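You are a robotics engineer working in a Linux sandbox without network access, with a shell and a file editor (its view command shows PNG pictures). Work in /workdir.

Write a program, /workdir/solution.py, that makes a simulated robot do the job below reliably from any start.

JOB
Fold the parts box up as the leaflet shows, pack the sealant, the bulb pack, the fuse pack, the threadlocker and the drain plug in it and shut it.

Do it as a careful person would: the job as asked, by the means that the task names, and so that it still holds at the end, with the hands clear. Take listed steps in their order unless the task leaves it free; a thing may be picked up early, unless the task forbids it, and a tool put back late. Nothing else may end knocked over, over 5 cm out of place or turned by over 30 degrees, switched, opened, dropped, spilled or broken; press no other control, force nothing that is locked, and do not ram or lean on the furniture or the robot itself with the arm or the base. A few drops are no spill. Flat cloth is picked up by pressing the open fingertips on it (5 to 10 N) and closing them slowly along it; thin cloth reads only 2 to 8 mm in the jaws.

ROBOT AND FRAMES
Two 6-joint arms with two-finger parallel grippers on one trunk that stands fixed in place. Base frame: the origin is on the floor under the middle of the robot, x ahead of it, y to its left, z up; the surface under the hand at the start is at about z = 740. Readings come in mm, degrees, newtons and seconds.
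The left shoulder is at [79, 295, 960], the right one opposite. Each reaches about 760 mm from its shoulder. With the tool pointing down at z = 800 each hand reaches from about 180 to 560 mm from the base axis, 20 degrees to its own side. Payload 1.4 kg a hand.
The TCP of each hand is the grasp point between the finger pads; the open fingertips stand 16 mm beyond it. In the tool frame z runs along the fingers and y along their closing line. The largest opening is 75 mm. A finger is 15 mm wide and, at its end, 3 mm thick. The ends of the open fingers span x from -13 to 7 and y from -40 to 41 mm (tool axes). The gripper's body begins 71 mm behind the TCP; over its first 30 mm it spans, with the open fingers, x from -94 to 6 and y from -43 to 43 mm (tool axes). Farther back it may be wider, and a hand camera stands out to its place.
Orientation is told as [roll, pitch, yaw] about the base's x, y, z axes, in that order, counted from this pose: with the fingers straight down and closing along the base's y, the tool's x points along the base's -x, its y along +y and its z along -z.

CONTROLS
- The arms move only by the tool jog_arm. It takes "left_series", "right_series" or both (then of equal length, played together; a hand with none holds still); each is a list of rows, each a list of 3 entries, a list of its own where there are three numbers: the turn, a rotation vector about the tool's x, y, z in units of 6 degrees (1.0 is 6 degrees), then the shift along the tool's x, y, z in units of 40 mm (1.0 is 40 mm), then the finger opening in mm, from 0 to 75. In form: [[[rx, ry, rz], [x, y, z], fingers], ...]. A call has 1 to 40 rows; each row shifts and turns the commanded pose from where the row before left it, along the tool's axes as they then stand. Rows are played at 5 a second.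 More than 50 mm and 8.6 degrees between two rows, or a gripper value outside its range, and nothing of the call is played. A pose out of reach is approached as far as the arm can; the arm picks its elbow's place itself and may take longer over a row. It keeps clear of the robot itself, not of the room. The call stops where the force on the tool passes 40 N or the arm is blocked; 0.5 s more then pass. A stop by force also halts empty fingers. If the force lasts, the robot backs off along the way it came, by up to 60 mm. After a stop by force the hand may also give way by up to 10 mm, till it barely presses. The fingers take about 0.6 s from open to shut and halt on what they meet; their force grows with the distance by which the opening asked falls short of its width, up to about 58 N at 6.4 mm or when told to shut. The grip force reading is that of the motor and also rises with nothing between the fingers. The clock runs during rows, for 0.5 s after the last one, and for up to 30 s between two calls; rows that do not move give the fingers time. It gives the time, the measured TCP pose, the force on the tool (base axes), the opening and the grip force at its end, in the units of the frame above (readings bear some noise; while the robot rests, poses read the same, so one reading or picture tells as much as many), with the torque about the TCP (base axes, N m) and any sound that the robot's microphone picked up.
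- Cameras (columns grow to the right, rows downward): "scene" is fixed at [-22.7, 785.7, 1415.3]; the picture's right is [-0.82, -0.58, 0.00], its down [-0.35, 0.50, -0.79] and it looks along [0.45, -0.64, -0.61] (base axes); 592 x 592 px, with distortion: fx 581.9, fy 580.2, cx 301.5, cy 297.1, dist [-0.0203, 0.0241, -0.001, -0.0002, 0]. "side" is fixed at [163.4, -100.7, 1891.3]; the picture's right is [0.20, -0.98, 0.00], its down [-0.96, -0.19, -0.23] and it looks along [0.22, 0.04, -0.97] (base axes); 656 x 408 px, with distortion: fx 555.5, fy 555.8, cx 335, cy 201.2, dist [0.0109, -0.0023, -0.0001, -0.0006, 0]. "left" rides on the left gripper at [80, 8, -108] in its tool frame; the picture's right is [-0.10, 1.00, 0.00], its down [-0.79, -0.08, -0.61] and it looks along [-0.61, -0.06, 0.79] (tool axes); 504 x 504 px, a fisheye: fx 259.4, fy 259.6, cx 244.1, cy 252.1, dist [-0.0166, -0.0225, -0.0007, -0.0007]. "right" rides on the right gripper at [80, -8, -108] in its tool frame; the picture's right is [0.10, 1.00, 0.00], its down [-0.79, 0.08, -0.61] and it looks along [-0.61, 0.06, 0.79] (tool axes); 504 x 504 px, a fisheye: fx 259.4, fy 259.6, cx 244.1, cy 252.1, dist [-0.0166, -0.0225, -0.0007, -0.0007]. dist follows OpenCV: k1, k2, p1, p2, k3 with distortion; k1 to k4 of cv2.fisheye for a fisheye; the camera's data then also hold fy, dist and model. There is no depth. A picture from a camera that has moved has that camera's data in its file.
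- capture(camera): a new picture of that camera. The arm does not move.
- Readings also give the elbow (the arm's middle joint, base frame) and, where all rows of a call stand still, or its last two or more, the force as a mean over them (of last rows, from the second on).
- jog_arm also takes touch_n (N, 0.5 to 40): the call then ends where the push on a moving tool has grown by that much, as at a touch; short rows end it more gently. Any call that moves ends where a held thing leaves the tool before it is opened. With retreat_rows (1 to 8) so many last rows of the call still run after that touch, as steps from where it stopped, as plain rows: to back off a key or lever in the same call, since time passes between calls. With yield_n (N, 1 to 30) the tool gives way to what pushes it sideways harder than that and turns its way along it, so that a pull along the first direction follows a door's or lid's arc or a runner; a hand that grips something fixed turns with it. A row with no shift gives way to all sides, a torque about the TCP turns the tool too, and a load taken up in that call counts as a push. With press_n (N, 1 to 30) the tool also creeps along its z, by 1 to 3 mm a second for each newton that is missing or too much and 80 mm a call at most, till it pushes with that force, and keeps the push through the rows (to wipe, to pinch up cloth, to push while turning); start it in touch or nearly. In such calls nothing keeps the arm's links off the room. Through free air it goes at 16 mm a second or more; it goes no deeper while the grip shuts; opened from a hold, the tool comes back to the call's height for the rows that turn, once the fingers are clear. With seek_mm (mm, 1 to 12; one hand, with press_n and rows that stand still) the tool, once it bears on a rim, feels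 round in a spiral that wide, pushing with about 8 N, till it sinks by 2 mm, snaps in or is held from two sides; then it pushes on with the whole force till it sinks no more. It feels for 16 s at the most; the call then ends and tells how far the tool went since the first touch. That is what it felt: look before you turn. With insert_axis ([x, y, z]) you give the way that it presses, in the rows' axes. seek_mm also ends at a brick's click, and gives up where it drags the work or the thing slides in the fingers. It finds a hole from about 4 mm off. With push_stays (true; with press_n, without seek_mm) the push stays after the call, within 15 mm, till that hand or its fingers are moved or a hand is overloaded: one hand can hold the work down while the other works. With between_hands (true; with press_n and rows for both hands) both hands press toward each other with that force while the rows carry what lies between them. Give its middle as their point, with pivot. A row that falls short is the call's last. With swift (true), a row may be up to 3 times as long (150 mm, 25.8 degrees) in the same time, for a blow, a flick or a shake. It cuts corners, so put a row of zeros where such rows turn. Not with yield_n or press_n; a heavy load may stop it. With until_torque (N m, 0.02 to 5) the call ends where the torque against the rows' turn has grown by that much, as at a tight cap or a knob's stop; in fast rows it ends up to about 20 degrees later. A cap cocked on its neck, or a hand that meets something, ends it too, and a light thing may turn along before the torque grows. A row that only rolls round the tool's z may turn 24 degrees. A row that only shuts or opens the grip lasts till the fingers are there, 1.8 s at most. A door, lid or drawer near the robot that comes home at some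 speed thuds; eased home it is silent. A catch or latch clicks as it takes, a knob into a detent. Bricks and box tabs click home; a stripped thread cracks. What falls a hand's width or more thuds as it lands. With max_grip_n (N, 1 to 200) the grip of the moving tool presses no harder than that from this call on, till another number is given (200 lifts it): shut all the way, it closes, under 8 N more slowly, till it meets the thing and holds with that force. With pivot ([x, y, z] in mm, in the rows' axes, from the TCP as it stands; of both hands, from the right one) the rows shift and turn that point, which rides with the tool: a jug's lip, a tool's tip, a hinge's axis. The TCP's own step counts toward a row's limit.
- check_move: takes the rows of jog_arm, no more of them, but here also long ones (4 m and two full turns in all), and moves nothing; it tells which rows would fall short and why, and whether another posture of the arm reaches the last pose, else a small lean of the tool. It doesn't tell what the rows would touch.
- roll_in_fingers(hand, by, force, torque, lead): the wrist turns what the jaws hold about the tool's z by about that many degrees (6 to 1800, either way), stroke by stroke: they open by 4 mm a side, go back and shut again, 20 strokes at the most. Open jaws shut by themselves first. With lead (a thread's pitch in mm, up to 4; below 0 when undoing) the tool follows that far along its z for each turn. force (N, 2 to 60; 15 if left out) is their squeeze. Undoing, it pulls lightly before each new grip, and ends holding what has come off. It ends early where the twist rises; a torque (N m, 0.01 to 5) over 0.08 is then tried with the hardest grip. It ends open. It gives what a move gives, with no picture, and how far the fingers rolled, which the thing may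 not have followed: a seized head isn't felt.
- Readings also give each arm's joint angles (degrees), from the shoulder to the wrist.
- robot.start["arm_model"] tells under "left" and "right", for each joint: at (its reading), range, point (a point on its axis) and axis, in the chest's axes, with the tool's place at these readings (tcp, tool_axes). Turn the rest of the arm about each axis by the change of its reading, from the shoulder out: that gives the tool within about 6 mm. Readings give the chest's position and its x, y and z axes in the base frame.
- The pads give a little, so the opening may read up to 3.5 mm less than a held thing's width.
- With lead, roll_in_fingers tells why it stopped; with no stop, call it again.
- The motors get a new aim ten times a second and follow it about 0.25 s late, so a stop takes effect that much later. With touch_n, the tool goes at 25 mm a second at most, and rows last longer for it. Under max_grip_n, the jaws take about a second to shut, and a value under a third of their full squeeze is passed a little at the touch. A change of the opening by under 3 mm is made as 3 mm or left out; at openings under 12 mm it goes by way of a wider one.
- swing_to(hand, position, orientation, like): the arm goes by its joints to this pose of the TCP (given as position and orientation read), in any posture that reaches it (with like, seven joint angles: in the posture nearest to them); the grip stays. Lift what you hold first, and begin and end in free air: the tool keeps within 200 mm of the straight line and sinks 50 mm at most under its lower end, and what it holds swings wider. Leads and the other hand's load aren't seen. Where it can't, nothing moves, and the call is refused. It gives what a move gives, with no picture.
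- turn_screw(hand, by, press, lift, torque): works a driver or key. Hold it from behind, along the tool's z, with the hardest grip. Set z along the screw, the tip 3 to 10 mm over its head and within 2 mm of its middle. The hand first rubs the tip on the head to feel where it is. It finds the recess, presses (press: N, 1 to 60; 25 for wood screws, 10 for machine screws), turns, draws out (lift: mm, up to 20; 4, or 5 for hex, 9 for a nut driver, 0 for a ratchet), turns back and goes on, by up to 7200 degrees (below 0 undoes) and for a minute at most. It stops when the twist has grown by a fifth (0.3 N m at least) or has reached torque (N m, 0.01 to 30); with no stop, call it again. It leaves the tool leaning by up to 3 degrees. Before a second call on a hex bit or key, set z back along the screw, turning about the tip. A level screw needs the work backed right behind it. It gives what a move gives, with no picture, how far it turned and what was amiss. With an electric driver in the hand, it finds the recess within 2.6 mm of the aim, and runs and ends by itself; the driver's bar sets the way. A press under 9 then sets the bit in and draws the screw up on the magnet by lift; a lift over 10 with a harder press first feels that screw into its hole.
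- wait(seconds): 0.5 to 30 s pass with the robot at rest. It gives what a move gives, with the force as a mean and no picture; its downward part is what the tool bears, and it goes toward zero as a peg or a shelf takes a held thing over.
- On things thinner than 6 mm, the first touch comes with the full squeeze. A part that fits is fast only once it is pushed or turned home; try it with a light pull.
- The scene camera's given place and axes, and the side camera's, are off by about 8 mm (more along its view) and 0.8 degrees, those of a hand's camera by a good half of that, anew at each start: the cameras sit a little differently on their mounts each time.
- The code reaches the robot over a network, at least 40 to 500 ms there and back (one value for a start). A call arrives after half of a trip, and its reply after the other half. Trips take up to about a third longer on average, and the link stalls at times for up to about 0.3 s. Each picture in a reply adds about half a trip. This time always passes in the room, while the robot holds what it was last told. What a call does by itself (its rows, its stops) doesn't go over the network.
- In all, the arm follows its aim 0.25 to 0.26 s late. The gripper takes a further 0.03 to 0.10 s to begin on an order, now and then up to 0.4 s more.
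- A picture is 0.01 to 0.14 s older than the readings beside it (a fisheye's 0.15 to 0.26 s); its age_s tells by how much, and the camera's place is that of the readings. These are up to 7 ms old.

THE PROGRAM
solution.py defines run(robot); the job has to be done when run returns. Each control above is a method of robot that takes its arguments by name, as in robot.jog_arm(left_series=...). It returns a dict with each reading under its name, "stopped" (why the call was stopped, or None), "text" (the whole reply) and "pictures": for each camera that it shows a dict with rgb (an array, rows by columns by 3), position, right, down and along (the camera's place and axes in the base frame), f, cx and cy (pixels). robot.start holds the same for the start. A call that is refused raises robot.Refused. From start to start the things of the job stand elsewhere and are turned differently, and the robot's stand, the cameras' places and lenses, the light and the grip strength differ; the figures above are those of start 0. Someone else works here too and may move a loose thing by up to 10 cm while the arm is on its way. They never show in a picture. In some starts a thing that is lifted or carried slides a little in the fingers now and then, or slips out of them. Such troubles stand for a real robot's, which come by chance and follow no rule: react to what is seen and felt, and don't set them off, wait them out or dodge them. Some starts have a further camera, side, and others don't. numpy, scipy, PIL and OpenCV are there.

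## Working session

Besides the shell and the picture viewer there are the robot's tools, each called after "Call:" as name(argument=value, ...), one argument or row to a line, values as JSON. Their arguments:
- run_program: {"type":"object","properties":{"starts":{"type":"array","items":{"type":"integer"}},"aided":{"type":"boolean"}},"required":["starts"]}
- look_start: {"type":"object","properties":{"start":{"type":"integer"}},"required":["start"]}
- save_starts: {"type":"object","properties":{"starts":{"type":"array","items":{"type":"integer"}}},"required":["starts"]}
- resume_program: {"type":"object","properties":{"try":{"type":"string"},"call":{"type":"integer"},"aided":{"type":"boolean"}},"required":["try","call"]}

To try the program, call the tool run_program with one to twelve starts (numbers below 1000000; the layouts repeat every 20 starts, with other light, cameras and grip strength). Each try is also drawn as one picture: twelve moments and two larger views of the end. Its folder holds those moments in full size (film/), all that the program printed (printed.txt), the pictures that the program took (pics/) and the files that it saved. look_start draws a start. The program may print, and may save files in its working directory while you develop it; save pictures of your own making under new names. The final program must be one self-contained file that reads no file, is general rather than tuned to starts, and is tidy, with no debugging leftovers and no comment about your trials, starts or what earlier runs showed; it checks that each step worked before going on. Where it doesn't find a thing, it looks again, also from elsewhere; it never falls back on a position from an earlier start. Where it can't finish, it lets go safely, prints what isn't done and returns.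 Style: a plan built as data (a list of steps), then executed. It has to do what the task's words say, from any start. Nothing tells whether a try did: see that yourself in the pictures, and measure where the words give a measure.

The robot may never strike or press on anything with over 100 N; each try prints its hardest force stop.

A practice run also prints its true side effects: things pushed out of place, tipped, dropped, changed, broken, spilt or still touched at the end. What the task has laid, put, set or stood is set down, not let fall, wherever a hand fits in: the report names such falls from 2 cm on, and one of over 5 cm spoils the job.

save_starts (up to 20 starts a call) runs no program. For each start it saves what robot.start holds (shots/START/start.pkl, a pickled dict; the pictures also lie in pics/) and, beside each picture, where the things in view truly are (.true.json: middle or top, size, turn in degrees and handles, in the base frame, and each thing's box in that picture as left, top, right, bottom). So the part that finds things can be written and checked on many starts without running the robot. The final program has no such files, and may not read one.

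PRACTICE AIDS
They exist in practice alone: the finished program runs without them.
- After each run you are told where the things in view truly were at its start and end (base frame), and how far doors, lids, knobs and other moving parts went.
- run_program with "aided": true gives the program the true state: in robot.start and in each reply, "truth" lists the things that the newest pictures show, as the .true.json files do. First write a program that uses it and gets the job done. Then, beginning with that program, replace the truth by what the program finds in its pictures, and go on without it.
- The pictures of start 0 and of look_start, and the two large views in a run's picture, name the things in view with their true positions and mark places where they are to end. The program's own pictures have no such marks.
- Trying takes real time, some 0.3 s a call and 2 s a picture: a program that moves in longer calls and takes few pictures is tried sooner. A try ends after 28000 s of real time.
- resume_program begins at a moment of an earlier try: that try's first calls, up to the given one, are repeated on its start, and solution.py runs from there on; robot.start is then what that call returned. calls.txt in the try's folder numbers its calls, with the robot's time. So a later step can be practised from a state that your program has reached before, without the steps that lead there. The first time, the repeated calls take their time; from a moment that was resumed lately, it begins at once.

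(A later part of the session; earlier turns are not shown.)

Call:
run_program(
  starts=[46,78,62,64,67,68,69,72],
  aided=true,
)

```text
start 46: the program ran to its end; ended at 1148 s after 557 calls; force stops 0; side effects: none; picture: runs/099_start46/film.png
truly, at the start (base frame, mm): parts box middle [413.0, 35.0, 741.0], turned 34.0 degrees; sealant middle [361.0, -272.0, 751.0], turned -147.0 degrees; parts box inside top [412.0, 36.0, 743.0], turned 34.0 degrees; bulb pack middle [533.0, -184.0, 751.0], turned 60.0 degrees; fuse pack middle [615.0, -315.0, 749.0], turned -44.0 degrees; threadlocker middle [375.0, 461.0, 750.0], turned -85.0 degrees; drain plug middle [454.0, 446.0, 751.0], turned 142.0 degrees; parts box lid flap middle [237.0, 290.0, 741.0], turned to 0.0 degrees (shut 90.0, open 0.0); parts box right lid wing middle [388.0, 278.0, 741.0], turned to 0.0 degrees (shut 90.0, open 0.0); parts box left front ear middle [368.0, -126.0, 741.0], turned to -0.0 degrees (shut 90.0, open 0.0); parts box lid middle [293.0, 209.0, 741.0], turned to -0.0 degrees (shut 90.0, open 0.0); parts box right back ear middle [457.0, 196.0, 741.0], turned to 0.0 degrees (shut 90.0, open 0.0)
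truly, at the end (base frame, mm): parts box middle [380.0, -37.0, 741.0], turned -1.0 degrees; sealant middle [369.0, 17.0, 754.0], turned 178.0 degrees; parts box inside top [380.0, -36.0, 743.0], turned -1.0 degrees; fuse pack middle [330.0, -56.0, 752.0], turned -1.0 degrees; threadlocker middle [435.0, -19.0, 753.0], turned 87.0 degrees; drain plug middle [335.0, -17.0, 754.0], turned -2.0 degrees; parts box wall top middle [378.0, -116.0, 795.0], turned to 89.3 degrees (shut 90.0, open 0.0); parts box front wall middle [377.0, -119.0, 768.0], turned to 89.5 degrees (shut 90.0, open 0.0); parts box left front ear middle [305.0, -114.0, 768.0], turned to 89.6 degrees (shut 90.0, open 0.0); parts box inner wall middle [378.0, -112.0, 769.0], turned to 90.0 degrees (shut 90.0, open 0.0); parts box lid flap middle [378.0, -108.0, 773.0], turned to 87.5 degrees (shut 90.0, open 0.0); parts box lid middle [380.0, -30.0, 795.0], turned to 92.2 degrees (shut 90.0, open 0.0); parts box left back ear middle [309.0, 43.0, 768.0], turned to 89.5 degrees (shut 90.0, open 0.0); parts box back wall middle [382.0, 45.0, 768.0], turned to 87.6 degrees (shut 90.0, open 0.0); parts box left lid wing middle [284.0, -31.0, 774.0], turned to 95.2 degrees (shut 90.0, open 0.0); parts box left side middle [278.0, -35.0, 768.0], turned to 90.1 degrees (shut 90.0, open 0.0)
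truly, parts that move: parts box lid flap turns from 90 (shut) to 0 (open) degrees: 0 at the start, 0 to 110.7 on the way, 87.5 at the end; parts box right lid wing turns from 90 (shut) to 0 (open) degrees: 0 at the start, 0 to 172 on the way, 97 at the end; parts box left front ear turns from 90 (shut) to 0 (open) degrees: -0 at the start, -70.5 to 151.4 on the way, 89.6 at the end; parts box lid turns from 90 (shut) to 0 (open) degrees: -0 at the start, -0.4 to 92.2 on the way, 92.2 at the end; parts box right back ear turns from 90 (shut) to 0 (open) degrees: 0 at the start, -72.3 to 154.4 on the way, 88.2 at the end; parts box left lid wing turns from 90 (shut) to 0 (open) degrees: 0 at the start, 0 to 172 on the way, 95.2 at the end; parts box back wall turns from 90 (shut) to 0 (open) degrees: -0 at the start, -1 to 87.6 on the way, 87.6 at the end; parts box left back ear turns from 90 (shut) to 0 (open) degrees: 0 at the start, -74.5 to 156.1 on the way, 89.5 at the end
fails [21] left [] t 1148

start 78: the program ran to its end; ended at 1288 s after 584 calls; force stops 0; side effects: none; picture: runs/099_start78/film.png
truly, at the start (base frame, mm): parts box middle [433.0, 39.0, 741.0], turned -176.0 degrees; sealant middle [579.0, -342.0, 751.0], turned 100.0 degrees; parts box inside top [433.0, 37.0, 743.0], turned -176.0 degrees; bulb pack middle [504.0, -471.0, 751.0], turned 134.0 degrees; fuse pack middle [667.0, -386.0, 749.0], turned 82.0 degrees; threadlocker middle [654.0, 346.0, 750.0], turned -84.0 degrees; drain plug middle [594.0, 447.0, 751.0], turned -119.0 degrees; parts box inner wall middle [422.0, 206.0, 741.0], turned to -0.0 degrees (shut 90.0, open 0.0); parts box lid flap middle [452.0, -271.0, 741.0], turned to 0.0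 degrees (shut 90.0, open 0.0); parts box wall top middle [424.0, 176.0, 741.0], turned to -0.0 degrees (shut 90.0, open 0.0); parts box right front ear middle [298.0, 138.0, 741.0], turned to -0.0 degrees (shut 90.0, open 0.0); parts box right lid wing middle [329.0, -183.0, 741.0], turned to 0.0 degrees (shut 90.0, open 0.0); parts box front wall middle [426.0, 147.0, 741.0], turned to -0.0 degrees (shut 90.0, open 0.0); parts box lid middle [446.0, -172.0, 741.0], turned to 0.0 degrees (shut 90.0, open 0.0)
truly, at the end (base frame, mm): parts box middle [385.0, 40.0, 741.0], turned -180.0 degrees; sealant middle [376.0, -12.0, 754.0], turned 0.0 degrees; parts box inside top [385.0, 38.0, 743.0], turned -180.0 degrees; bulb pack middle [388.0, 67.0, 754.0], turned -90.0 degrees; fuse pack middle [339.0, 63.0, 752.0], turned -180.0 degrees; threadlocker middle [438.0, 48.0, 753.0], turned 91.0 degrees; drain plug middle [338.0, 20.0, 754.0], turned 123.0 degrees; parts box wall top middle [385.0, 118.0, 794.0], turned to 90.7 degrees (shut 90.0, open 0.0); parts box right front ear middle [313.0, 118.0, 768.0], turned to 89.6 degrees (shut 90.0, open 0.0); parts box front wall middle [385.0, 122.0, 768.0], turned to 89.5 degrees (shut 90.0, open 0.0); parts box inner wall middle [385.0, 115.0, 768.0], turned to 89.5 degrees (shut 90.0, open 0.0); parts box lid flap middle [385.0, 110.0, 766.0], turned to 84.0 degrees (shut 90.0, open 0.0); parts box left front ear middle [457.0, 118.0, 768.0], turned to 89.6 degrees (shut 90.0, open 0.0); parts box lid middle [385.0, 33.0, 791.0], turned to 94.7 degrees (shut 90.0, open 0.0); parts box right back ear middle [313.0, -39.0, 768.0], turned to 89.5 degrees (shut 90.0, open 0.0); parts box back wall middle [386.0, -43.0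, 768.0], turned to 87.8 degrees (shut 90.0, open 0.0)
truly, parts that move: parts box inner wall turns from 90 (shut) to 0 (open) degrees: -0 at the start, -0.5 to 111.3 on the way, 89.5 at the end; parts box lid flap turns from 90 (shut) to 0 (open) degrees: 0 at the start, 0 to 111.8 on the way, 84 at the end; parts box wall top turns from 90 (shut) to 0 (open) degrees: -0 at the start, -0.1 to 97.9 on the way, 90.7 at the end; parts box right front ear turns from 90 (shut) to 0 (open) degrees: -0 at the start, -70 to 151.5 on the way, 89.6 at the end; parts box right lid wing turns from 90 (shut) to 0 (open) degrees: 0 at the start, 0 to 172 on the way, 94.9 at the end; parts box front wall turns from 90 (shut) to 0 (open) degrees: -0 at the start, -0.1 to 90.5 on the way, 89.5 at the end; parts box lid turns from 90 (shut) to 0 (open) degrees: 0 at the start, -0.4 to 94.7 on the way, 94.7 at the end; parts box right back ear turns from 90 (shut) to 0 (open) degrees: 0 at the start, -72 to 155.7 on the way, 89.5 at the end
fails [] left [] t 1288

start 62: the program ran to its end; ended at 1191 s after 572 calls; force stops 0; side effects: none; picture: runs/099_start62/film.png
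truly, at the start (base frame, mm): parts box middle [470.0, -123.0, 741.0], turned 19.0 degrees; sealant middle [541.0, -396.0, 751.0], turned 0.0 degrees; parts box inside top [469.0, -122.0, 743.0], turned 19.0 degrees; bulb pack middle [395.0, -419.0, 751.0], turned 130.0 degrees; fuse pack middle [648.0, -480.0, 749.0], turned -171.0 degrees; threadlocker middle [433.0, 400.0, 750.0], turned 143.0 degrees; drain plug middle [523.0, 240.0, 751.0], turned -11.0 degrees; parts box lid flap middle [371.0, 170.0, 741.0], turned to 0.0 degrees (shut 90.0, open 0.0); parts box left front ear middle [383.0, -266.0, 741.0], turned to -0.0 degrees (shut 90.0, open 0.0); parts box right lid wing middle [513.0, 118.0, 741.0], turned to 0.0 degrees (shut 90.0, open 0.0); parts box lid middle [402.0, 77.0, 741.0], turned to 0.0 degrees (shut 90.0, open 0.0); parts box left side middle [348.0, -164.0, 741.0], turned to 0.0 degrees (shut 90.0, open 0.0); parts box inner wall middle [523.0, -282.0, 741.0], turned to -0.0 degrees (shut 90.0, open 0.0)
truly, at the end (base frame, mm): parts box middle [376.0, -38.0, 741.0], turned -1.0 degrees; sealant middle [363.0, 16.0, 754.0], turned -1.0 degrees; parts box inside top [376.0, -37.0, 743.0], turned -1.0 degrees; bulb pack middle [380.0, -59.0, 754.0], turned -91.0 degrees; fuse pack middle [324.0, -59.0, 752.0], turned 179.0 degrees; threadlocker middle [426.0, -16.0, 753.0], turned 89.0 degrees; drain plug middle [330.0, -21.0, 754.0], turned -163.0 degrees; parts box wall top middle [375.0, -117.0, 795.0], turned to 87.9 degrees (shut 90.0, open 0.0); parts box front wall middle [375.0, -120.0, 768.0], turned to 89.5 degrees (shut 90.0, open 0.0); parts box left front ear middle [303.0, -116.0, 768.0], turned to 89.6 degrees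 (shut 90.0, open 0.0); parts box inner wall middle [375.0, -113.0, 769.0], turned to 91.3 degrees (shut 90.0, open 0.0); parts box lid flap middle [375.0, -109.0, 773.0], turned to 87.4 degrees (shut 90.0, open 0.0); parts box right front ear middle [447.0, -118.0, 768.0], turned to 89.6 degrees (shut 90.0, open 0.0); parts box lid middle [376.0, -31.0, 795.0], turned to 92.3 degrees (shut 90.0, open 0.0); parts box back wall middle [377.0, 44.0, 768.0], turned to 87.6 degrees (shut 90.0, open 0.0); parts box left back ear middle [305.0, 41.0, 768.0], turned to 89.5 degrees (shut 90.0, open 0.0)
truly, parts that move: parts box lid flap turns from 90 (shut) to 0 (open) degrees: 0 at the start, 0 to 114 on the way, 87.4 at the end; parts box left front ear turns from 90 (shut) to 0 (open) degrees: -0 at the start, -69.2 to 151.2 on the way, 89.6 at the end; parts box right lid wing turns from 90 (shut) to 0 (open) degrees: 0 at the start, 0 to 172 on the way, 96.9 at the end; parts box lid turns from 90 (shut) to 0 (open) degrees: 0 at the start, -0.3 to 92.3 on the way, 92.3 at the end; parts box left side turns from 90 (shut) to 0 (open) degrees: 0 at the start, 0 to 158.6 on the way, 90 at the end; parts box inner wall turns from 90 (shut) to 0 (open) degrees: -0 at the start, -0 to 111.5 on the way, 91.3 at the end; parts box wall top turns from 90 (shut) to 0 (open) degrees: -0 at the start, -0.1 to 97.9 on the way, 87.9 at the end; parts box front wall turns from 90 (shut) to 0 (open) degrees: -0 at the start, -0.3 to 90.5 on the way, 89.5 at the end
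fails [3, 4] left [] t 1191

start 64: the program ran to its end; ended at 1159 s after 552 calls; force stops 0; side effects: none; picture: runs/099_start64/film.png
truly, at the start (base frame, mm): parts box middle [482.0, 3.0, 741.0], turned -2.0 degrees; sealant middle [426.0, -310.0, 751.0], turned -28.0 degrees; parts box inside top [482.0, 5.0, 743.0], turned -2.0 degrees; bulb pack middle [319.0, -212.0, 751.0], turned -124.0 degrees; fuse pack middle [498.0, -396.0, 749.0], turned 148.0 degrees; threadlocker middle [237.0, 324.0, 750.0], turned -104.0 degrees; drain plug middle [349.0, 532.0, 751.0], turned -120.0 degrees; parts box left back ear middle [358.0, 115.0, 741.0], turned to 0.0 degrees (shut 90.0, open 0.0); parts box left lid wing middle [372.0, 222.0, 741.0], turned to 0.0 degrees (shut 90.0, open 0.0); parts box back wall middle [486.0, 111.0, 741.0], turned to -0.0 degrees (shut 90.0, open 0.0); parts box lid middle [489.0, 214.0, 741.0], turned to 0.0 degrees (shut 90.0, open 0.0); parts box left side middle [354.0, 7.0, 741.0], turned to 0.0 degrees (shut 90.0, open 0.0); parts box left front ear middle [351.0, -100.0, 741.0], turned to -0.0 degrees (shut 90.0, open 0.0); parts box lid flap middle [492.0, 313.0, 741.0], turned to 0.0 degrees (shut 90.0, open 0.0); parts box inner wall middle [477.0, -164.0, 741.0], turned to -0.0 degrees (shut 90.0, open 0.0); parts box wall top middle [478.0, -135.0, 741.0], turned to -0.0 degrees (shut 90.0, open 0.0)
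truly, at the end (base frame, mm): parts box middle [376.0, -32.0, 741.0], turned -1.0 degrees; sealant middle [364.0, 21.0, 754.0], turned 0.0 degrees; parts box inside top [376.0, -30.0, 743.0], turned -1.0 degrees; bulb pack middle [379.0, -53.0, 754.0], turned -90.0 degrees; fuse pack middle [326.0, -52.0, 752.0], turned 179.0 degrees; threadlocker middle [430.0, -15.0, 753.0], turned 90.0 degrees; parts box wall top middle [375.0, -111.0, 795.0], turned to 88.1 degrees (shut 90.0, open 0.0); parts box front wall middle [375.0, -114.0, 768.0], turned to 89.5 degrees (shut 90.0, open 0.0); parts box left front ear middle [303.0, -110.0, 768.0], turned to 89.6 degrees (shut 90.0, open 0.0); parts box inner wall middle [375.0, -107.0, 769.0], turned to 91.1 degrees (shut 90.0, open 0.0); parts box lid flap middle [376.0, -102.0, 773.0], turned to 87.4 degrees (shut 90.0, open 0.0); parts box back wall middle [377.0, 50.0, 768.0], turned to 87.6 degrees (shut 90.0, open 0.0); parts box left back ear middle [305.0, 47.0, 768.0], turned to 89.5 degrees (shut 90.0, open 0.0); parts box lid middle [376.0, -25.0, 795.0], turned to 92.3 degrees (shut 90.0, open 0.0); parts box left lid wing middle [281.0, -28.0, 774.0], turned to 94.9 degrees (shut 90.0, open 0.0); parts box left side middle [275.0, -31.0, 768.0], turned to 90.0 degrees (shut 90.0, open 0.0)
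truly, parts that move: parts box left back ear turns from 90 (shut) to 0 (open) degrees: 0 at the start, -71.2 to 155.4 on the way, 89.5 at the end; parts box left lid wing turns from 90 (shut) to 0 (open) degrees: 0 at the start, 0 to 172 on the way, 94.9 at the end; parts box back wall turns from 90 (shut) to 0 (open) degrees: -0 at the start, -0.8 to 87.6 on the way, 87.6 at the end; parts box lid turns from 90 (shut) to 0 (open) degrees: 0 at the start, -0.3 to 92.3 on the way, 92.3 at the end; parts box left side turns from 90 (shut) to 0 (open) degrees: 0 at the start, 0 to 158.6 on the way, 90 at the end; parts box left front ear turns from 90 (shut) to 0 (open) degrees: -0 at the start, -68.3 to 151.4 on the way, 89.6 at the end; parts box lid flap turns from 90 (shut) to 0 (open) degrees: 0 at the start, 0 to 111.7 on the way, 87.4 at the end; parts box inner wall turns from 90 (shut) to 0 (open) degrees: -0 at the start, -0 to 111.1 on the way, 91.1 at the end
fails [] left [] t 1159

start 67: the program ran to its end; ended at 1261 s after 602 calls; force stops 0; side effects: none; picture: runs/099_start67/film.png
truly, at the start (base frame, mm): parts box middle [304.0, 31.0, 741.0], turned 30.0 degrees; sealant middle [280.0, -279.0, 751.0], turned 176.0 degrees; parts box inside top [303.0, 32.0, 743.0], turned 30.0 degrees; bulb pack middle [453.0, -206.0, 751.0], turned 13.0 degrees; fuse pack middle [643.0, -234.0, 749.0], turned 91.0 degrees; threadlocker middle [225.0, 573.0, 750.0], turned -4.0 degrees; drain plug middle [395.0, 497.0, 751.0], turned 39.0 degrees; parts box right back ear middle [360.0, 189.0, 741.0], turned to 0.0 degrees (shut 90.0, open 0.0); parts box right lid wing middle [297.0, 276.0, 741.0], turned to 0.0 degrees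 (shut 90.0, open 0.0); parts box left front ear middle [248.0, -126.0, 741.0], turned to -0.0 degrees (shut 90.0, open 0.0); parts box left side middle [194.0, -34.0, 741.0], turned to 0.0 degrees (shut 90.0, open 0.0); parts box front wall middle [359.0, -62.0, 741.0], turned to -0.0 degrees (shut 90.0, open 0.0); parts box wall top middle [374.0, -88.0, 741.0], turned to -0.0 degrees (shut 90.0, open 0.0); parts box back wall middle [250.0, 124.0, 741.0], turned to -0.0 degrees (shut 90.0, open 0.0); parts box lid middle [197.0, 213.0, 741.0], turned to -0.0 degrees (shut 90.0, open 0.0); parts box inner wall middle [389.0, -114.0, 741.0], turned to -0.0 degrees (shut 90.0, open 0.0)
truly, at the end (base frame, mm): parts box middle [375.0, -37.0, 741.0], turned 1.0 degrees; sealant middle [362.0, 20.0, 754.0], turned -178.0 degrees; parts box inside top [375.0, -35.0, 743.0], turned 1.0 degrees; bulb pack middle [380.0, -55.0, 754.0], turned 92.0 degrees; fuse pack middle [328.0, -57.0, 752.0], turned -178.0 degrees; threadlocker middle [430.0, -47.0, 753.0], turned -89.0 degrees; drain plug middle [326.0, -16.0, 754.0], turned -110.0 degrees; parts box wall top middle [376.0, -115.0, 795.0], turned to 87.2 degrees (shut 90.0, open 0.0); parts box left front ear middle [304.0, -116.0, 768.0], turned to 89.6 degrees (shut 90.0, open 0.0); parts box front wall middle [377.0, -118.0, 768.0], turned to 89.5 degrees (shut 90.0, open 0.0); parts box inner wall middle [376.0, -111.0, 769.0], turned to 92.1 degrees (shut 90.0, open 0.0); parts box lid flap middle [376.0, -107.0, 772.0], turned to 87.4 degrees (shut 90.0, open 0.0); parts box right front ear middle [448.0, -113.0, 768.0], turned to 89.6 degrees (shut 90.0, open 0.0); parts box back wall middle [373.0, 46.0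, 768.0], turned to 87.6 degrees (shut 90.0, open 0.0); parts box lid middle [375.0, -29.0, 794.0], turned to 92.3 degrees (shut 90.0, open 0.0); parts box left back ear middle [301.0, 40.0, 768.0], turned to 89.5 degrees (shut 90.0, open 0.0)
truly, parts that move: parts box right back ear turns from 90 (shut) to 0 (open) degrees: 0 at the start, -72.8 to 153.9 on the way, 88 at the end; parts box right lid wing turns from 90 (shut) to 0 (open) degrees: 0 at the start, 0 to 172 on the way, 97.2 at the end; parts box left front ear turns from 90 (shut) to 0 (open) degrees: -0 at the start, -71.6 to 151.7 on the way, 89.6 at the end; parts box left side turns from 90 (shut) to 0 (open) degrees: 0 at the start, 0 to 159 on the way, 90.1 at the end; parts box front wall turns from 90 (shut) to 0 (open) degrees: -0 at the start, -0.3 to 90.5 on the way, 89.5 at the end; parts box wall top turns from 90 (shut) to 0 (open) degrees: -0 at the start, -0 to 97.9 on the way, 87.2 at the end; parts box back wall turns from 90 (shut) to 0 (open) degrees: -0 at the start, -1 to 87.6 on the way, 87.6 at the end; parts box lid turns from 90 (shut) to 0 (open) degrees: -0 at the start, -0.4 to 92.3 on the way, 92.3 at the end
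fails [3] left [] t 1261

start 68: the program ran to its end; ended at 1106 s after 539 calls; force stops 0; side effects: none; picture: runs/099_start68/film.png
truly, at the start (base frame, mm): parts box middle [298.0, -172.0, 741.0], turned 1.0 degrees; sealant middle [592.0, -437.0, 751.0], turned -132.0 degrees; parts box inside top [298.0, -170.0, 743.0], turned 1.0 degrees; bulb pack middle [399.0, -439.0, 751.0], turned -45.0 degrees; fuse pack middle [224.0, -457.0, 749.0], turned -90.0 degrees; threadlocker middle [265.0, 352.0, 750.0], turned 1.0 degrees; drain plug middle [384.0, 218.0, 751.0], turned -134.0 degrees; parts box front wall middle [300.0, -280.0, 741.0], turned to -0.0 degrees (shut 90.0, open 0.0); parts box wall top middle [301.0, -310.0, 741.0], turned to -0.0 degrees (shut 90.0, open 0.0); parts box lid middle [293.0, 39.0, 741.0], turned to 0.0 degrees (shut 90.0, open 0.0); parts box back wall middle [295.0, -64.0, 741.0], turned to -0.0 degrees (shut 90.0, open 0.0); parts box inner wall middle [301.0, -339.0, 741.0], turned to -0.0 degrees (shut 90.0, open 0.0); parts box left front ear middle [172.0, -282.0, 741.0], turned to -0.0 degrees (shut 90.0, open 0.0); parts box left lid wing middle [176.0, 40.0, 741.0], turned to 0.0 degrees (shut 90.0, open 0.0); parts box left back ear middle [167.0, -67.0, 741.0], turned to 0.0 degrees (shut 90.0, open 0.0); parts box lid flap middle [291.0, 138.0, 741.0], turned to 0.0 degrees (shut 90.0, open 0.0)
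truly, at the end (base frame, mm): parts box middle [374.0, -31.0, 741.0], turned -1.0 degrees; sealant middle [358.0, 24.0, 754.0], turned 180.0 degrees; bulb pack middle [378.0, -52.0, 754.0], turned 89.0 degrees; fuse pack middle [322.0, -50.0, 752.0], turned -1.0 degrees; threadlocker middle [428.0, -44.0, 753.0], turned -90.0 degrees; drain plug middle [328.0, -16.0, 754.0], turned 135.0 degrees; parts box wall top middle [372.0, -110.0, 795.0], turned to 88.5 degrees (shut 90.0, open 0.0); parts box front wall middle [372.0, -113.0, 768.0], turned to 89.5 degrees (shut 90.0, open 0.0); parts box left front ear middle [300.0, -109.0, 768.0], turned to 89.6 degrees (shut 90.0, open 0.0); parts box inner wall middle [373.0, -106.0, 769.0], turned to 90.7 degrees (shut 90.0, open 0.0); parts box lid flap middle [373.0, -101.0, 772.0], turned to 87.4 degrees (shut 90.0, open 0.0); parts box right front ear middle [445.0, -111.0, 768.0], turned to 89.6 degrees (shut 90.0, open 0.0); parts box back wall middle [375.0, 52.0, 768.0], turned to 87.6 degrees (shut 90.0, open 0.0); parts box left back ear middle [303.0, 48.0, 768.0], turned to 89.5 degrees (shut 90.0, open 0.0); parts box lid middle [374.0, -24.0, 794.0], turned to 92.3 degrees (shut 90.0, open 0.0); parts box right back ear middle [447.0, 46.0, 768.0], turned to 89.5 degrees (shut 90.0, open 0.0)
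truly, parts that move: parts box front wall turns from 90 (shut) to 0 (open) degrees: -0 at the start, -0 to 90.5 on the way, 89.5 at the end; parts box wall top turns from 90 (shut) to 0 (open) degrees: -0 at the start, -0 to 98 on the way, 88.5 at the end; parts box lid turns from 90 (shut) to 0 (open) degrees: 0 at the start, -0.3 to 92.3 on the way, 92.3 at the end; parts box back wall turns from 90 (shut) to 0 (open) degrees: -0 at the start, -1.1 to 87.6 on the way, 87.6 at the end; parts box inner wall turns from 90 (shut) to 0 (open) degrees: -0 at the start, -0 to 111.4 on the way, 90.7 at the end; parts box left front ear turns from 90 (shut) to 0 (open) degrees: -0 at the start, -68.8 to 151.6 on the way, 89.6 at the end; parts box left lid wing turns from 90 (shut) to 0 (open) degrees: 0 at the start, 0 to 172 on the way, 95 at the end; parts box left back ear turns from 90 (shut) to 0 (open) degrees: 0 at the start, -71.9 to 154.8 on the way, 89.5 at the end
fails [] left [] t 1106

start 69: the program ran to its end; ended at 1344 s after 594 calls; force stops 0; side effects: none; picture: runs/099_start69/film.png
truly, at the start (base frame, mm): parts box middle [296.0, -104.0, 741.0], turned -15.0 degrees; sealant middle [316.0, -409.0, 751.0], turned 34.0 degrees; parts box inside top [296.0, -102.0, 743.0], turned -15.0 degrees; bulb pack middle [434.0, -324.0, 751.0], turned -21.0 degrees; fuse pack middle [449.0, -467.0, 749.0], turned 113.0 degrees; threadlocker middle [215.0, 317.0, 750.0], turned 70.0 degrees; drain plug middle [528.0, 417.0, 751.0], turned 157.0 degrees; parts box back wall middle [323.0, 1.0, 741.0], turned to -0.0 degrees (shut 90.0, open 0.0); parts box left back ear middle [199.0, 33.0, 741.0], turned to 0.0 degrees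 (shut 90.0, open 0.0); parts box lid middle [349.0, 101.0, 741.0], turned to 0.0 degrees (shut 90.0, open 0.0); parts box left lid wing middle [236.0, 134.0, 741.0], turned to 0.0 degrees (shut 90.0, open 0.0); parts box left side middle [172.0, -72.0, 741.0], turned to 0.0 degrees (shut 90.0, open 0.0); parts box right back ear middle [447.0, -32.0, 741.0], turned to 0.0 degrees (shut 90.0, open 0.0); parts box right lid wing middle [463.0, 75.0, 741.0], turned to 0.0 degrees (shut 90.0, open 0.0); parts box lid flap middle [373.0, 196.0, 741.0], turned to 0.0 degrees (shut 90.0, open 0.0); parts box right side middle [420.0, -136.0, 741.0], turned to 0.0 degrees (shut 90.0, open 0.0)
truly, at the end (base frame, mm): parts box middle [374.0, -35.0, 741.0], turned 0.0 degrees; sealant middle [362.0, 20.0, 754.0], turned 0.0 degrees; parts box inside top [374.0, -34.0, 743.0], turned 0.0 degrees; bulb pack middle [379.0, -55.0, 754.0], turned 90.0 degrees; fuse pack middle [322.0, -55.0, 752.0], turned 179.0 degrees; threadlocker middle [428.0, -17.0, 753.0], turned 89.0 degrees; drain plug middle [328.0, -19.0, 754.0], turned 66.0 degrees; parts box wall top middle [374.0, -114.0, 795.0], turned to 87.8 degrees (shut 90.0, open 0.0); parts box left front ear middle [302.0, -114.0, 768.0], turned to 89.6 degrees (shut 90.0, open 0.0); parts box front wall middle [375.0, -117.0, 768.0], turned to 89.5 degrees (shut 90.0, open 0.0); parts box inner wall middle [374.0, -110.0, 769.0], turned to 91.4 degrees (shut 90.0, open 0.0); parts box lid flap middle [374.0, -106.0, 773.0], turned to 87.4 degrees (shut 90.0, open 0.0); parts box right front ear middle [446.0, -114.0, 768.0], turned to 89.6 degrees (shut 90.0, open 0.0); parts box back wall middle [374.0, 47.0, 768.0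], turned to 87.6 degrees (shut 90.0, open 0.0); parts box left back ear middle [302.0, 43.0, 768.0], turned to 89.5 degrees (shut 90.0, open 0.0); parts box lid middle [374.0, -28.0, 795.0], turned to 92.2 degrees (shut 90.0, open 0.0)
truly, parts that move: parts box back wall turns from 90 (shut) to 0 (open) degrees: -0 at the start, -1.4 to 87.6 on the way, 87.6 at the end; parts box left back ear turns from 90 (shut) to 0 (open) degrees: 0 at the start, -72 to 155.7 on the way, 89.5 at the end; parts box lid turns from 90 (shut) to 0 (open) degrees: 0 at the start, -0.3 to 92.2 on the way, 92.2 at the end; parts box left lid wing turns from 90 (shut) to 0 (open) degrees: 0 at the start, 0 to 172 on the way, 95.5 at the end; parts box left side turns from 90 (shut) to 0 (open) degrees: 0 at the start, 0 to 158.9 on the way, 90.1 at the end; parts box right back ear turns from 90 (shut) to 0 (open) degrees: 0 at the start, -73.1 to 155.6 on the way, 89.3 at the end; parts box right lid wing turns from 90 (shut) to 0 (open) degrees: 0 at the start, 0 to 172 on the way, 97.6 at the end; parts box lid flap turns from 90 (shut) to 0 (open) degrees: 0 at the start, 0 to 111.2 on the way, 87.4 at the end
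fails [1] left [] t 1344

start 72: the program ran to its end; ended at 1329 s after 621 calls; force stops 0; side effects: none; picture: runs/099_start72/film.png
truly, at the start (base frame, mm): parts box middle [288.0, -94.0, 741.0], turned -5.0 degrees; sealant middle [474.0, -387.0, 751.0], turned -168.0 degrees; parts box inside top [288.0, -92.0, 743.0], turned -5.0 degrees; bulb pack middle [358.0, -357.0, 751.0], turned -22.0 degrees; fuse pack middle [344.0, -517.0, 749.0], turned -180.0 degrees; threadlocker middle [337.0, 346.0, 750.0], turned 19.0 degrees; drain plug middle [467.0, 276.0, 751.0], turned -38.0 degrees; parts box inner wall middle [274.0, -261.0, 741.0], turned to -0.0 degrees (shut 90.0, open 0.0); parts box wall top middle [276.0, -232.0, 741.0], turned to -0.0 degrees (shut 90.0, open 0.0); parts box front wall middle [279.0, -202.0, 741.0], turned to -0.0 degrees (shut 90.0, open 0.0); parts box right front ear middle [406.0, -212.0, 741.0], turned to -0.0 degrees (shut 90.0, open 0.0); parts box left front ear middle [151.0, -190.0, 741.0], turned to -0.0 degrees (shut 90.0, open 0.0); parts box right side middle [415.0, -105.0, 741.0], turned to 0.0 degrees (shut 90.0, open 0.0); parts box lid flap middle [314.0, 215.0, 741.0], turned to 0.0 degrees (shut 90.0, open 0.0); parts box left side middle [160.0, -83.0, 741.0], turned to 0.0 degrees (shut 90.0, open 0.0); parts box back wall middle [297.0, 14.0, 741.0], turned to -0.0 degrees (shut 90.0, open 0.0)
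truly, at the end (base frame, mm): parts box middle [366.0, -35.0, 741.0], turned 0.0 degrees; sealant middle [352.0, 18.0, 754.0], turned -180.0 degrees; parts box inside top [366.0, -33.0, 743.0], turned 0.0 degrees; bulb pack middle [370.0, -56.0, 754.0], turned 91.0 degrees; fuse pack middle [316.0, -56.0, 752.0], turned -179.0 degrees; threadlocker middle [420.0, -47.0, 753.0], turned -90.0 degrees; drain plug middle [320.0, -18.0, 754.0], turned -135.0 degrees; parts box wall top middle [367.0, -113.0, 795.0], turned to 86.0 degrees (shut 90.0, open 0.0); parts box front wall middle [367.0, -117.0, 768.0], turned to 89.5 degrees (shut 90.0, open 0.0); parts box inner wall middle [367.0, -110.0, 769.0], turned to 93.2 degrees (shut 90.0, open 0.0); parts box lid flap middle [367.0, -105.0, 773.0], turned to 87.6 degrees (shut 90.0, open 0.0); parts box right front ear middle [438.0, -113.0, 768.0], turned to 89.6 degrees (shut 90.0, open 0.0); parts box back wall middle [366.0, 48.0, 768.0], turned to 87.6 degrees (shut 90.0, open 0.0); parts box left back ear middle [294.0, 43.0, 768.0], turned to 89.5 degrees (shut 90.0, open 0.0); parts box lid middle [366.0, -28.0, 795.0], turned to 92.2 degrees (shut 90.0, open 0.0); parts box left lid wing middle [271.0, -32.0, 774.0], turned to 95.4 degrees (shut 90.0, open 0.0)
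truly, parts that move: parts box inner wall turns from 90 (shut) to 0 (open) degrees: -0 at the start, -0 to 110.8 on the way, 93.2 at the end; parts box wall top turns from 90 (shut) to 0 (open) degrees: -0 at the start, -0 to 98.2 on the way, 86 at the end; parts box front wall turns from 90 (shut) to 0 (open) degrees: -0 at the start, -0.1 to 90.5 on the way, 89.5 at the end; parts box right front ear turns from 90 (shut) to 0 (open) degrees: -0 at the start, -69.2 to 151.5 on the way, 89.6 at the end; parts box left front ear turns from 90 (shut) to 0 (open) degrees: -0 at the start, -70.1 to 151.6 on the way, 89.6 at the end; parts box right side turns from 90 (shut) to 0 (open) degrees: 0 at the start, 0 to 159.1 on the way, 90.7 at the end; parts box lid flap turns from 90 (shut) to 0 (open) degrees: 0 at the start, 0 to 119.6 on the way, 87.6 at the end; parts box left side turns from 90 (shut) to 0 (open) degrees: 0 at the start, 0 to 158.8 on the way, 90 at the end
fails [3, 8, 8] left [] t 1329
```

```bash
cd /workdir/dev; tail -8 ../runs/099_start78/notes.txt; python lg.py 099_start78 562 584 | cut -c1-170; echo; tail -4 ../runs/099_start64/notes.txt;  python lg.py 099_start64 534 552 | cut -c1-170; python notable.py 099 8 | grep -v "^   IW" | cut -c1-150
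```

```text
  #538 ok 135/0.88 e [-1, -3] BW39
[28] @538 t1198 tuck the lid in [383, 37] 0
     scores [55, 30]
  #572 ok 103/0.71 e [2, -3] BW88 lid86(90)
[29] @572 t1254 press the lid home [387, 37] 0
  #576 ok 124/0.81 e [4, -5]
     scores [96, 56]
  #581 ok 174/0.91 e [3, 2] BW88 lid91(95)
562 shut_lid:1746 r 4 [-15.7 -57.6 104.1] [-16.4  -6.  106.3] miss [-1, -2, 4] F [-4, 2, 3] w 51.7 1.6   
563 shut_lid:1746 r 1 [-15.2 -58.5 100.6] [-16.1  -6.9 103. ] miss [-1, -3, 1] F [-5, 3, 4] w 51.7 1.3   
564 shut_lid:1746 r 1 [-14.1 -59.   98.4] [-14.7  -7.3 100.5] miss [0, -3, -2] F [1, -9, 5] w 51.7 1.6   
565 shut_lid:1747 r 4 [-14.3 -63.9  81.2] [-16.   -2.5  85.8] miss [-1, -3, -2] F [-5, 1, 3] w 61.5 1.8   
566 shut_lid:1747 r 1 [-14.1 -63.5  80.8] [-15.7  -2.2  85.7] miss [-1, -3, -2] F [2, -11, 4] w 61.5 2.3   
567 shut_lid:1747 r 4 [-13.4 -66.5  64.9] [-16.    0.9  75.2] miss [-1, -2, -1] F [-1, -2, 2] w 68.2 1.8   
568 shut_lid:1750 r 7 [-19.9 -68.6  86.3] [-13.7   2.9  64.5] miss [2, 1, -10] F [3, -4, 1] w 75.0 0.1   
569 shut_lid:1750 r 1 [-22.2 -67.6  88.4] [-15.4   3.9  66.8] miss [0, 2, -8] F [0, -2, -3] w 75.0 0.0   
570 shut_lid:1750 r 3 [-21.7 -72.5  89.6] [-14.2  -1.3  67.3] miss [1, -1, 3] F [-3, 4, 0] w 75.0 0.0   
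571 shut_lid:1757 r 10 [-12.3 -78.5 123.1] [-12.3 -56.7 123.1] miss [-3, -2, 1] F [-4, 7, -1] w 21.8 0.1   
572 cap r true [385, 40] 0 est [387.3  36.7 736.3] {'FFE': 90, 'flap': 88, 'FW': 90, 'IW': 180, 'lid': 90, 'FWi': 97, 'FS': 91, 'NFE': 90}
573 free_front:1483 l 14 [  39.8 -141.9   54.5] [  39.8 -134.    65.9] miss [0, 1, 0] F [-6, 2, 2] w 13.9 0.1   
574 go_to:1170 l 18 [ -57.8 -298.1  197. ] [ -57.9 -284.2  197. ] miss [-3, 3, -3] F [4, -1, 1] w 13.9 0.2   
575 approach:1320 r 3 [-12.  -78.4 119.1] [-12.  -56.6 119.1] miss [-2, -2, -3] F [3, -5, 0] w 21.8 0.1   
576 cap r true [385, 40] 0 est [388.7  34.6 739.6] {'flap': 88, 'lid': 90, 'IW': 180, 'FW': 90, 'NFE': 90, 'FFE': 90, 'NWi': 95, 'NS': 90}
577 press_lid:1767 r 4 [-12.4 -77.6  82.9] [-12.4 -55.8  82.9] miss [-3, -1, 0] F [0, -1, 2] w 21.8 0.0   
578 press_lid:1769 r 10 [-17.1 -74.4  54.3] [-17.  -52.6  54.6] miss [-7, 2, -4] F [-1, 1, 10] w 21.8 0.1   
579 press_lid:1772 r 10 [-11.2 -76.2 128.5] [-11.2 -54.4 128.6] miss [-2, 0, -4] F [0, 1, -3] w 21.8 0.1   
581 cap r true [385, 40] 0 est [387.9  41.9 743.5] {'lid': 95, 'IW': 180, 'FW': 90, 'flap': 84, 'NFE': 90, 'FFE': 90, 'NWi': 95, 'NS': 90}
582 back_off:1177 l 3 [ -61.3 -292.4  197. ] [ -61.3 -278.5  197. ] miss [-3, 3, -3] F [4, 0, 1] w 13.9 0.0   
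583 back_off:1177 r 3 [-10.9 -68.8 128.5] [-10.8 -47.  128.6] miss [-2, 0, -4] F [-1, 1, -3] w 21.8 0.0   
584 go_to:1170 r 19 [-59.3 361.7 199.5] [-59.3 375.6 199.4] miss [-2, -3, -1] F [4, 0, 1] w 13.9 0.1   

[29] @540 t1124 press the lid home [377, -35] -1
  #544 ok 147/0.89 e [2, -5]
     scores [95, 59]
  #549 ok 178/0.90 e [2, -3] BW88 lid91(92)
534 shut_lid:1747 l 4 [-14.3   1.   73.1] [-11.1 -67.5  62.1] miss [1, -2, -3] F [-5, 0, 3] w 69.5 0.8   
535 shut_lid:1747 l 1 [-14.1   1.4  73.4] [-10.9 -67.1  62.4] miss [1, -2, -3] F [-2, -4, 0] w 69.5 1.8   
536 shut_lid:1750 l 7 [-10.2   4.7  64.6] [-16.2 -65.7  85.5] miss [5, 3, -11] F [1, 0, 0] w 73.6 0.5   
537 shut_lid:1750 l 1 [-12.3   1.1  69.4] [-19.1 -68.8  91. ] miss [3, 0, -5] F [-2, 2, -3] w 73.5 0.2   
538 shut_lid:1750 l 3 [-14.5  -2.6  66.6] [-22.  -72.2  88.9] miss [0, -2, 2] F [1, 0, 2] w 73.5 0.1   
539 shut_lid:1757 l 10 [-10.3 -53.8 123.2] [-10.3 -75.4 123.2] miss [-1, 1, 1] F [-3, 5, -1] w 21.6 0.1   
540 cap l true [376, -32] -1 est [377.5 -35.4 744.1] {'FFE': 90, 'flap': 90, 'FW': 90, 'IW': 179, 'lid': 90, 'FWi': 97, 'FS': 91, 'NFE': 90}
541 free_front:1483 r 14 [  41.5 -135.4   66.3] [  41.4 -143.3   54.9] miss [1, 0, 0] F [-4, 2, 2] w 13.9 0.0   
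542 go_to:1170 r 18 [ -44.6 -290.2  197.7] [ -44.4 -304.1  197.7] miss [0, -2, -2] F [3, 0, 0] w 13.9 0.1   
543 approach:1320 l 3 [-10.2 -54.3 122.5] [-10.2 -75.9 122.5] miss [-1, 0, 0] F [-5, 7, -1] w 21.6 0.1   
544 cap l true [376, -32] -1 est [378.  -37.  742.7] {'flap': 90, 'IW': 179, 'lid': 90, 'FW': 90, 'NFE': 90, 'FFE': 90, 'NWi': 95, 'NS': 90}
545 press_lid:1767 l 4 [-10.8 -54.7  81.8] [-10.7 -76.3  81.8] miss [-1, 0, -1] F [1, -1, 2] w 21.6 0.1   
546 press_lid:1769 l 9 [-13.2 -50.9  60.8] [-13.3 -72.3  60.5] miss [-4, 4, 2] F [-2, 2, 14] w 21.4 0.1   
547 press_lid:1772 l 10 [-10.  -53.4 129.7] [-10.  -75.  129.5] miss [0, 1, -3] F [-1, 2, -2] w 21.6 0.0   
549 cap l true [376, -32] -1 est [377.7 -35.5 744.1] {'flap': 87, 'IW': 179, 'FW': 90, 'lid': 92, 'NFE': 90, 'FFE': 90, 'NWi': 95, 'NS': 90}
550 back_off:1177 l 3 [ -9.8 -55.  129.8] [ -9.8 -76.6 129.6] miss [0, 1, -3] F [0, 1, -3] w 21.6 0.0   
551 back_off:1177 r 3 [ -44.6 -290.2  197.7] [ -44.3 -304.1  197.7] miss [0, -2, -2] F [4, -1, 1] w 13.9 0.0   
552 go_to:1170 l 20 [-54.8 372.8 199.9] [-54.5 359.1 200. ] miss [-2, 1, 0] F [4, 0, 1] w 13.7 0.0   
== 099_start46
[0] @0 t0 look round
  #42 drai 0.63 at [452, 453] e[-2, 7] 0
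[17] @295 t680 press the tabs home [378, -41] -1
   SOUND 301 click, click
[21] @360 t792 pack the sealant [379, -41] -2
   STOP 372 set_down:1970 stopped in row 7 (right hand): the held thing left the tool; the commanded pose is now the measured one
  ! While trying to pack the sealant: a move was cut short: stopped in row 7 (right hand): the held thing left the tool; the commanded pose is now the
  FAILED
== 099_start62
[3] @102 t246 lift the far side [371, -41] 0
  FAILED
[4] @122 t286 lift the far wing [372, -39] -1
  #133 NO 166/0.98 e [-1, -3] FWi16~11
  FAILED
[15] @279 t675 break the crease of the wall top [375, -40] 0
  #289 NO 118/0.82 FW51(50) IW25(30)~14
  #291 NO 163/0.91 FW0(50)~15 IW28(30)~15
[17] @319 t740 press the tabs home [374, -42] 0
   SOUND 323 click, click
[24] @460 t974 pack the threadlocker [374, -39] 0
  #482 thre 0.56 at [426, -42] e[1, -8] -0
[25] @482 t1011 pack the drain plug [375, -43] -1
  #503 drai 0.51 at [328, -30] e[-1, -7] 0
== 099_start64
[17] @309 t711 press the tabs home [376, -34] -1
   SOUND 313 click, click
[24] @438 t932 pack the threadlocker [378, -32] -1
  #461 thre 0.59 at [431, -40] e[1, -9] 1
[25] @461 t971 pack the drain plug [377, -34] -1
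  #482 drai 0.52 at [327, -22] e[-1, -8] 0
== 099_start67
[0] @0 t0 look round
  #42 thre 0.48 at [204, 584] e[-5, 9] 36
[3] @111 t255 lift the far side [356, -38] 0
  FAILED
[17] @321 t731 press the tabs home [374, -40] 0
   SOUND 327 click, click
[22] @434 t936 pack the bulb pack [374, -34] 1
  #455 bulb 0.61 at [379, -48] e[0, 7] -0
== 099_start68
[17] @300 t680 press the tabs home [372, -34] 0
   SOUND 304 click, click
[24] @428 t893 pack the threadlocker [372, -32] 0
  #450 thre 0.60 at [426, -36] e[-2, -7] -1
[25] @450 t930 pack the drain plug [372, -36] -1
  #471 drai 0.54 at [326, -25] e[-2, -8] 0
== 099_start69
[1] @42 t108 make room and bring the blank near [295, -103] 
  ! While trying to make room and bring the blank near: the left arm does not reach [336. 270. 812.].
  FAILED
[16] @293 t760 roll the inner wall in [375, -38] 1
   SOUND 317 click, click
[24] @482 t1102 pack the threadlocker [373, -35] 0
  #504 thre 0.53 at [427, -41] e[0, -8] -2
== 099_start72
[3] @114 t261 lift the far side [336, -45] 0
  FAILED
[8] @194 t454 lift the near side [362, -40] -1
  ! While trying to lift the near side: a move was cut short: row 6 (row 6: the arm would meet the robot's body; short by 6.0 mm and 1.0 degrees).
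  FAILED
[8] @206 t478 lift the near side [368, -38] 0
  ! While trying to lift the near side: a move was cut short: row 6 (row 6: the arm would meet the robot's body; short by 5.0 mm and 0.0 degrees).
  FAILED
[15] @312 t746 break the crease of the wall top [371, -37] 1
  #322 NO 146/0.79 FW51(50) IW26(29)~13
[17] @350 t809 press the tabs home [370, -38] 1
   SOUND 354 click, click
[24] @508 t1099 pack the threadlocker [366, -36] 1
  #530 thre 0.56 at [420, -40] e[0, -8] -3
== 099_start78
[5] @109 t297 lift the flap [375, 21] 1
  #117 ok 81/0.87 e [-7, -2] flap18(19)~4
[16] @273 t692 roll the inner wall in [385, 38] -1
   SOUND 298 click, click
[22] @394 t886 pack the bulb pack [383, 45] 0
  #416 bulb 0.74 at [386, 74] e[-1, 8] -2
[25] @497 t1107 pack the drain plug [382, 36] -1
  #518 drai 0.54 at [334, 13] e[-2, -7] 0
```

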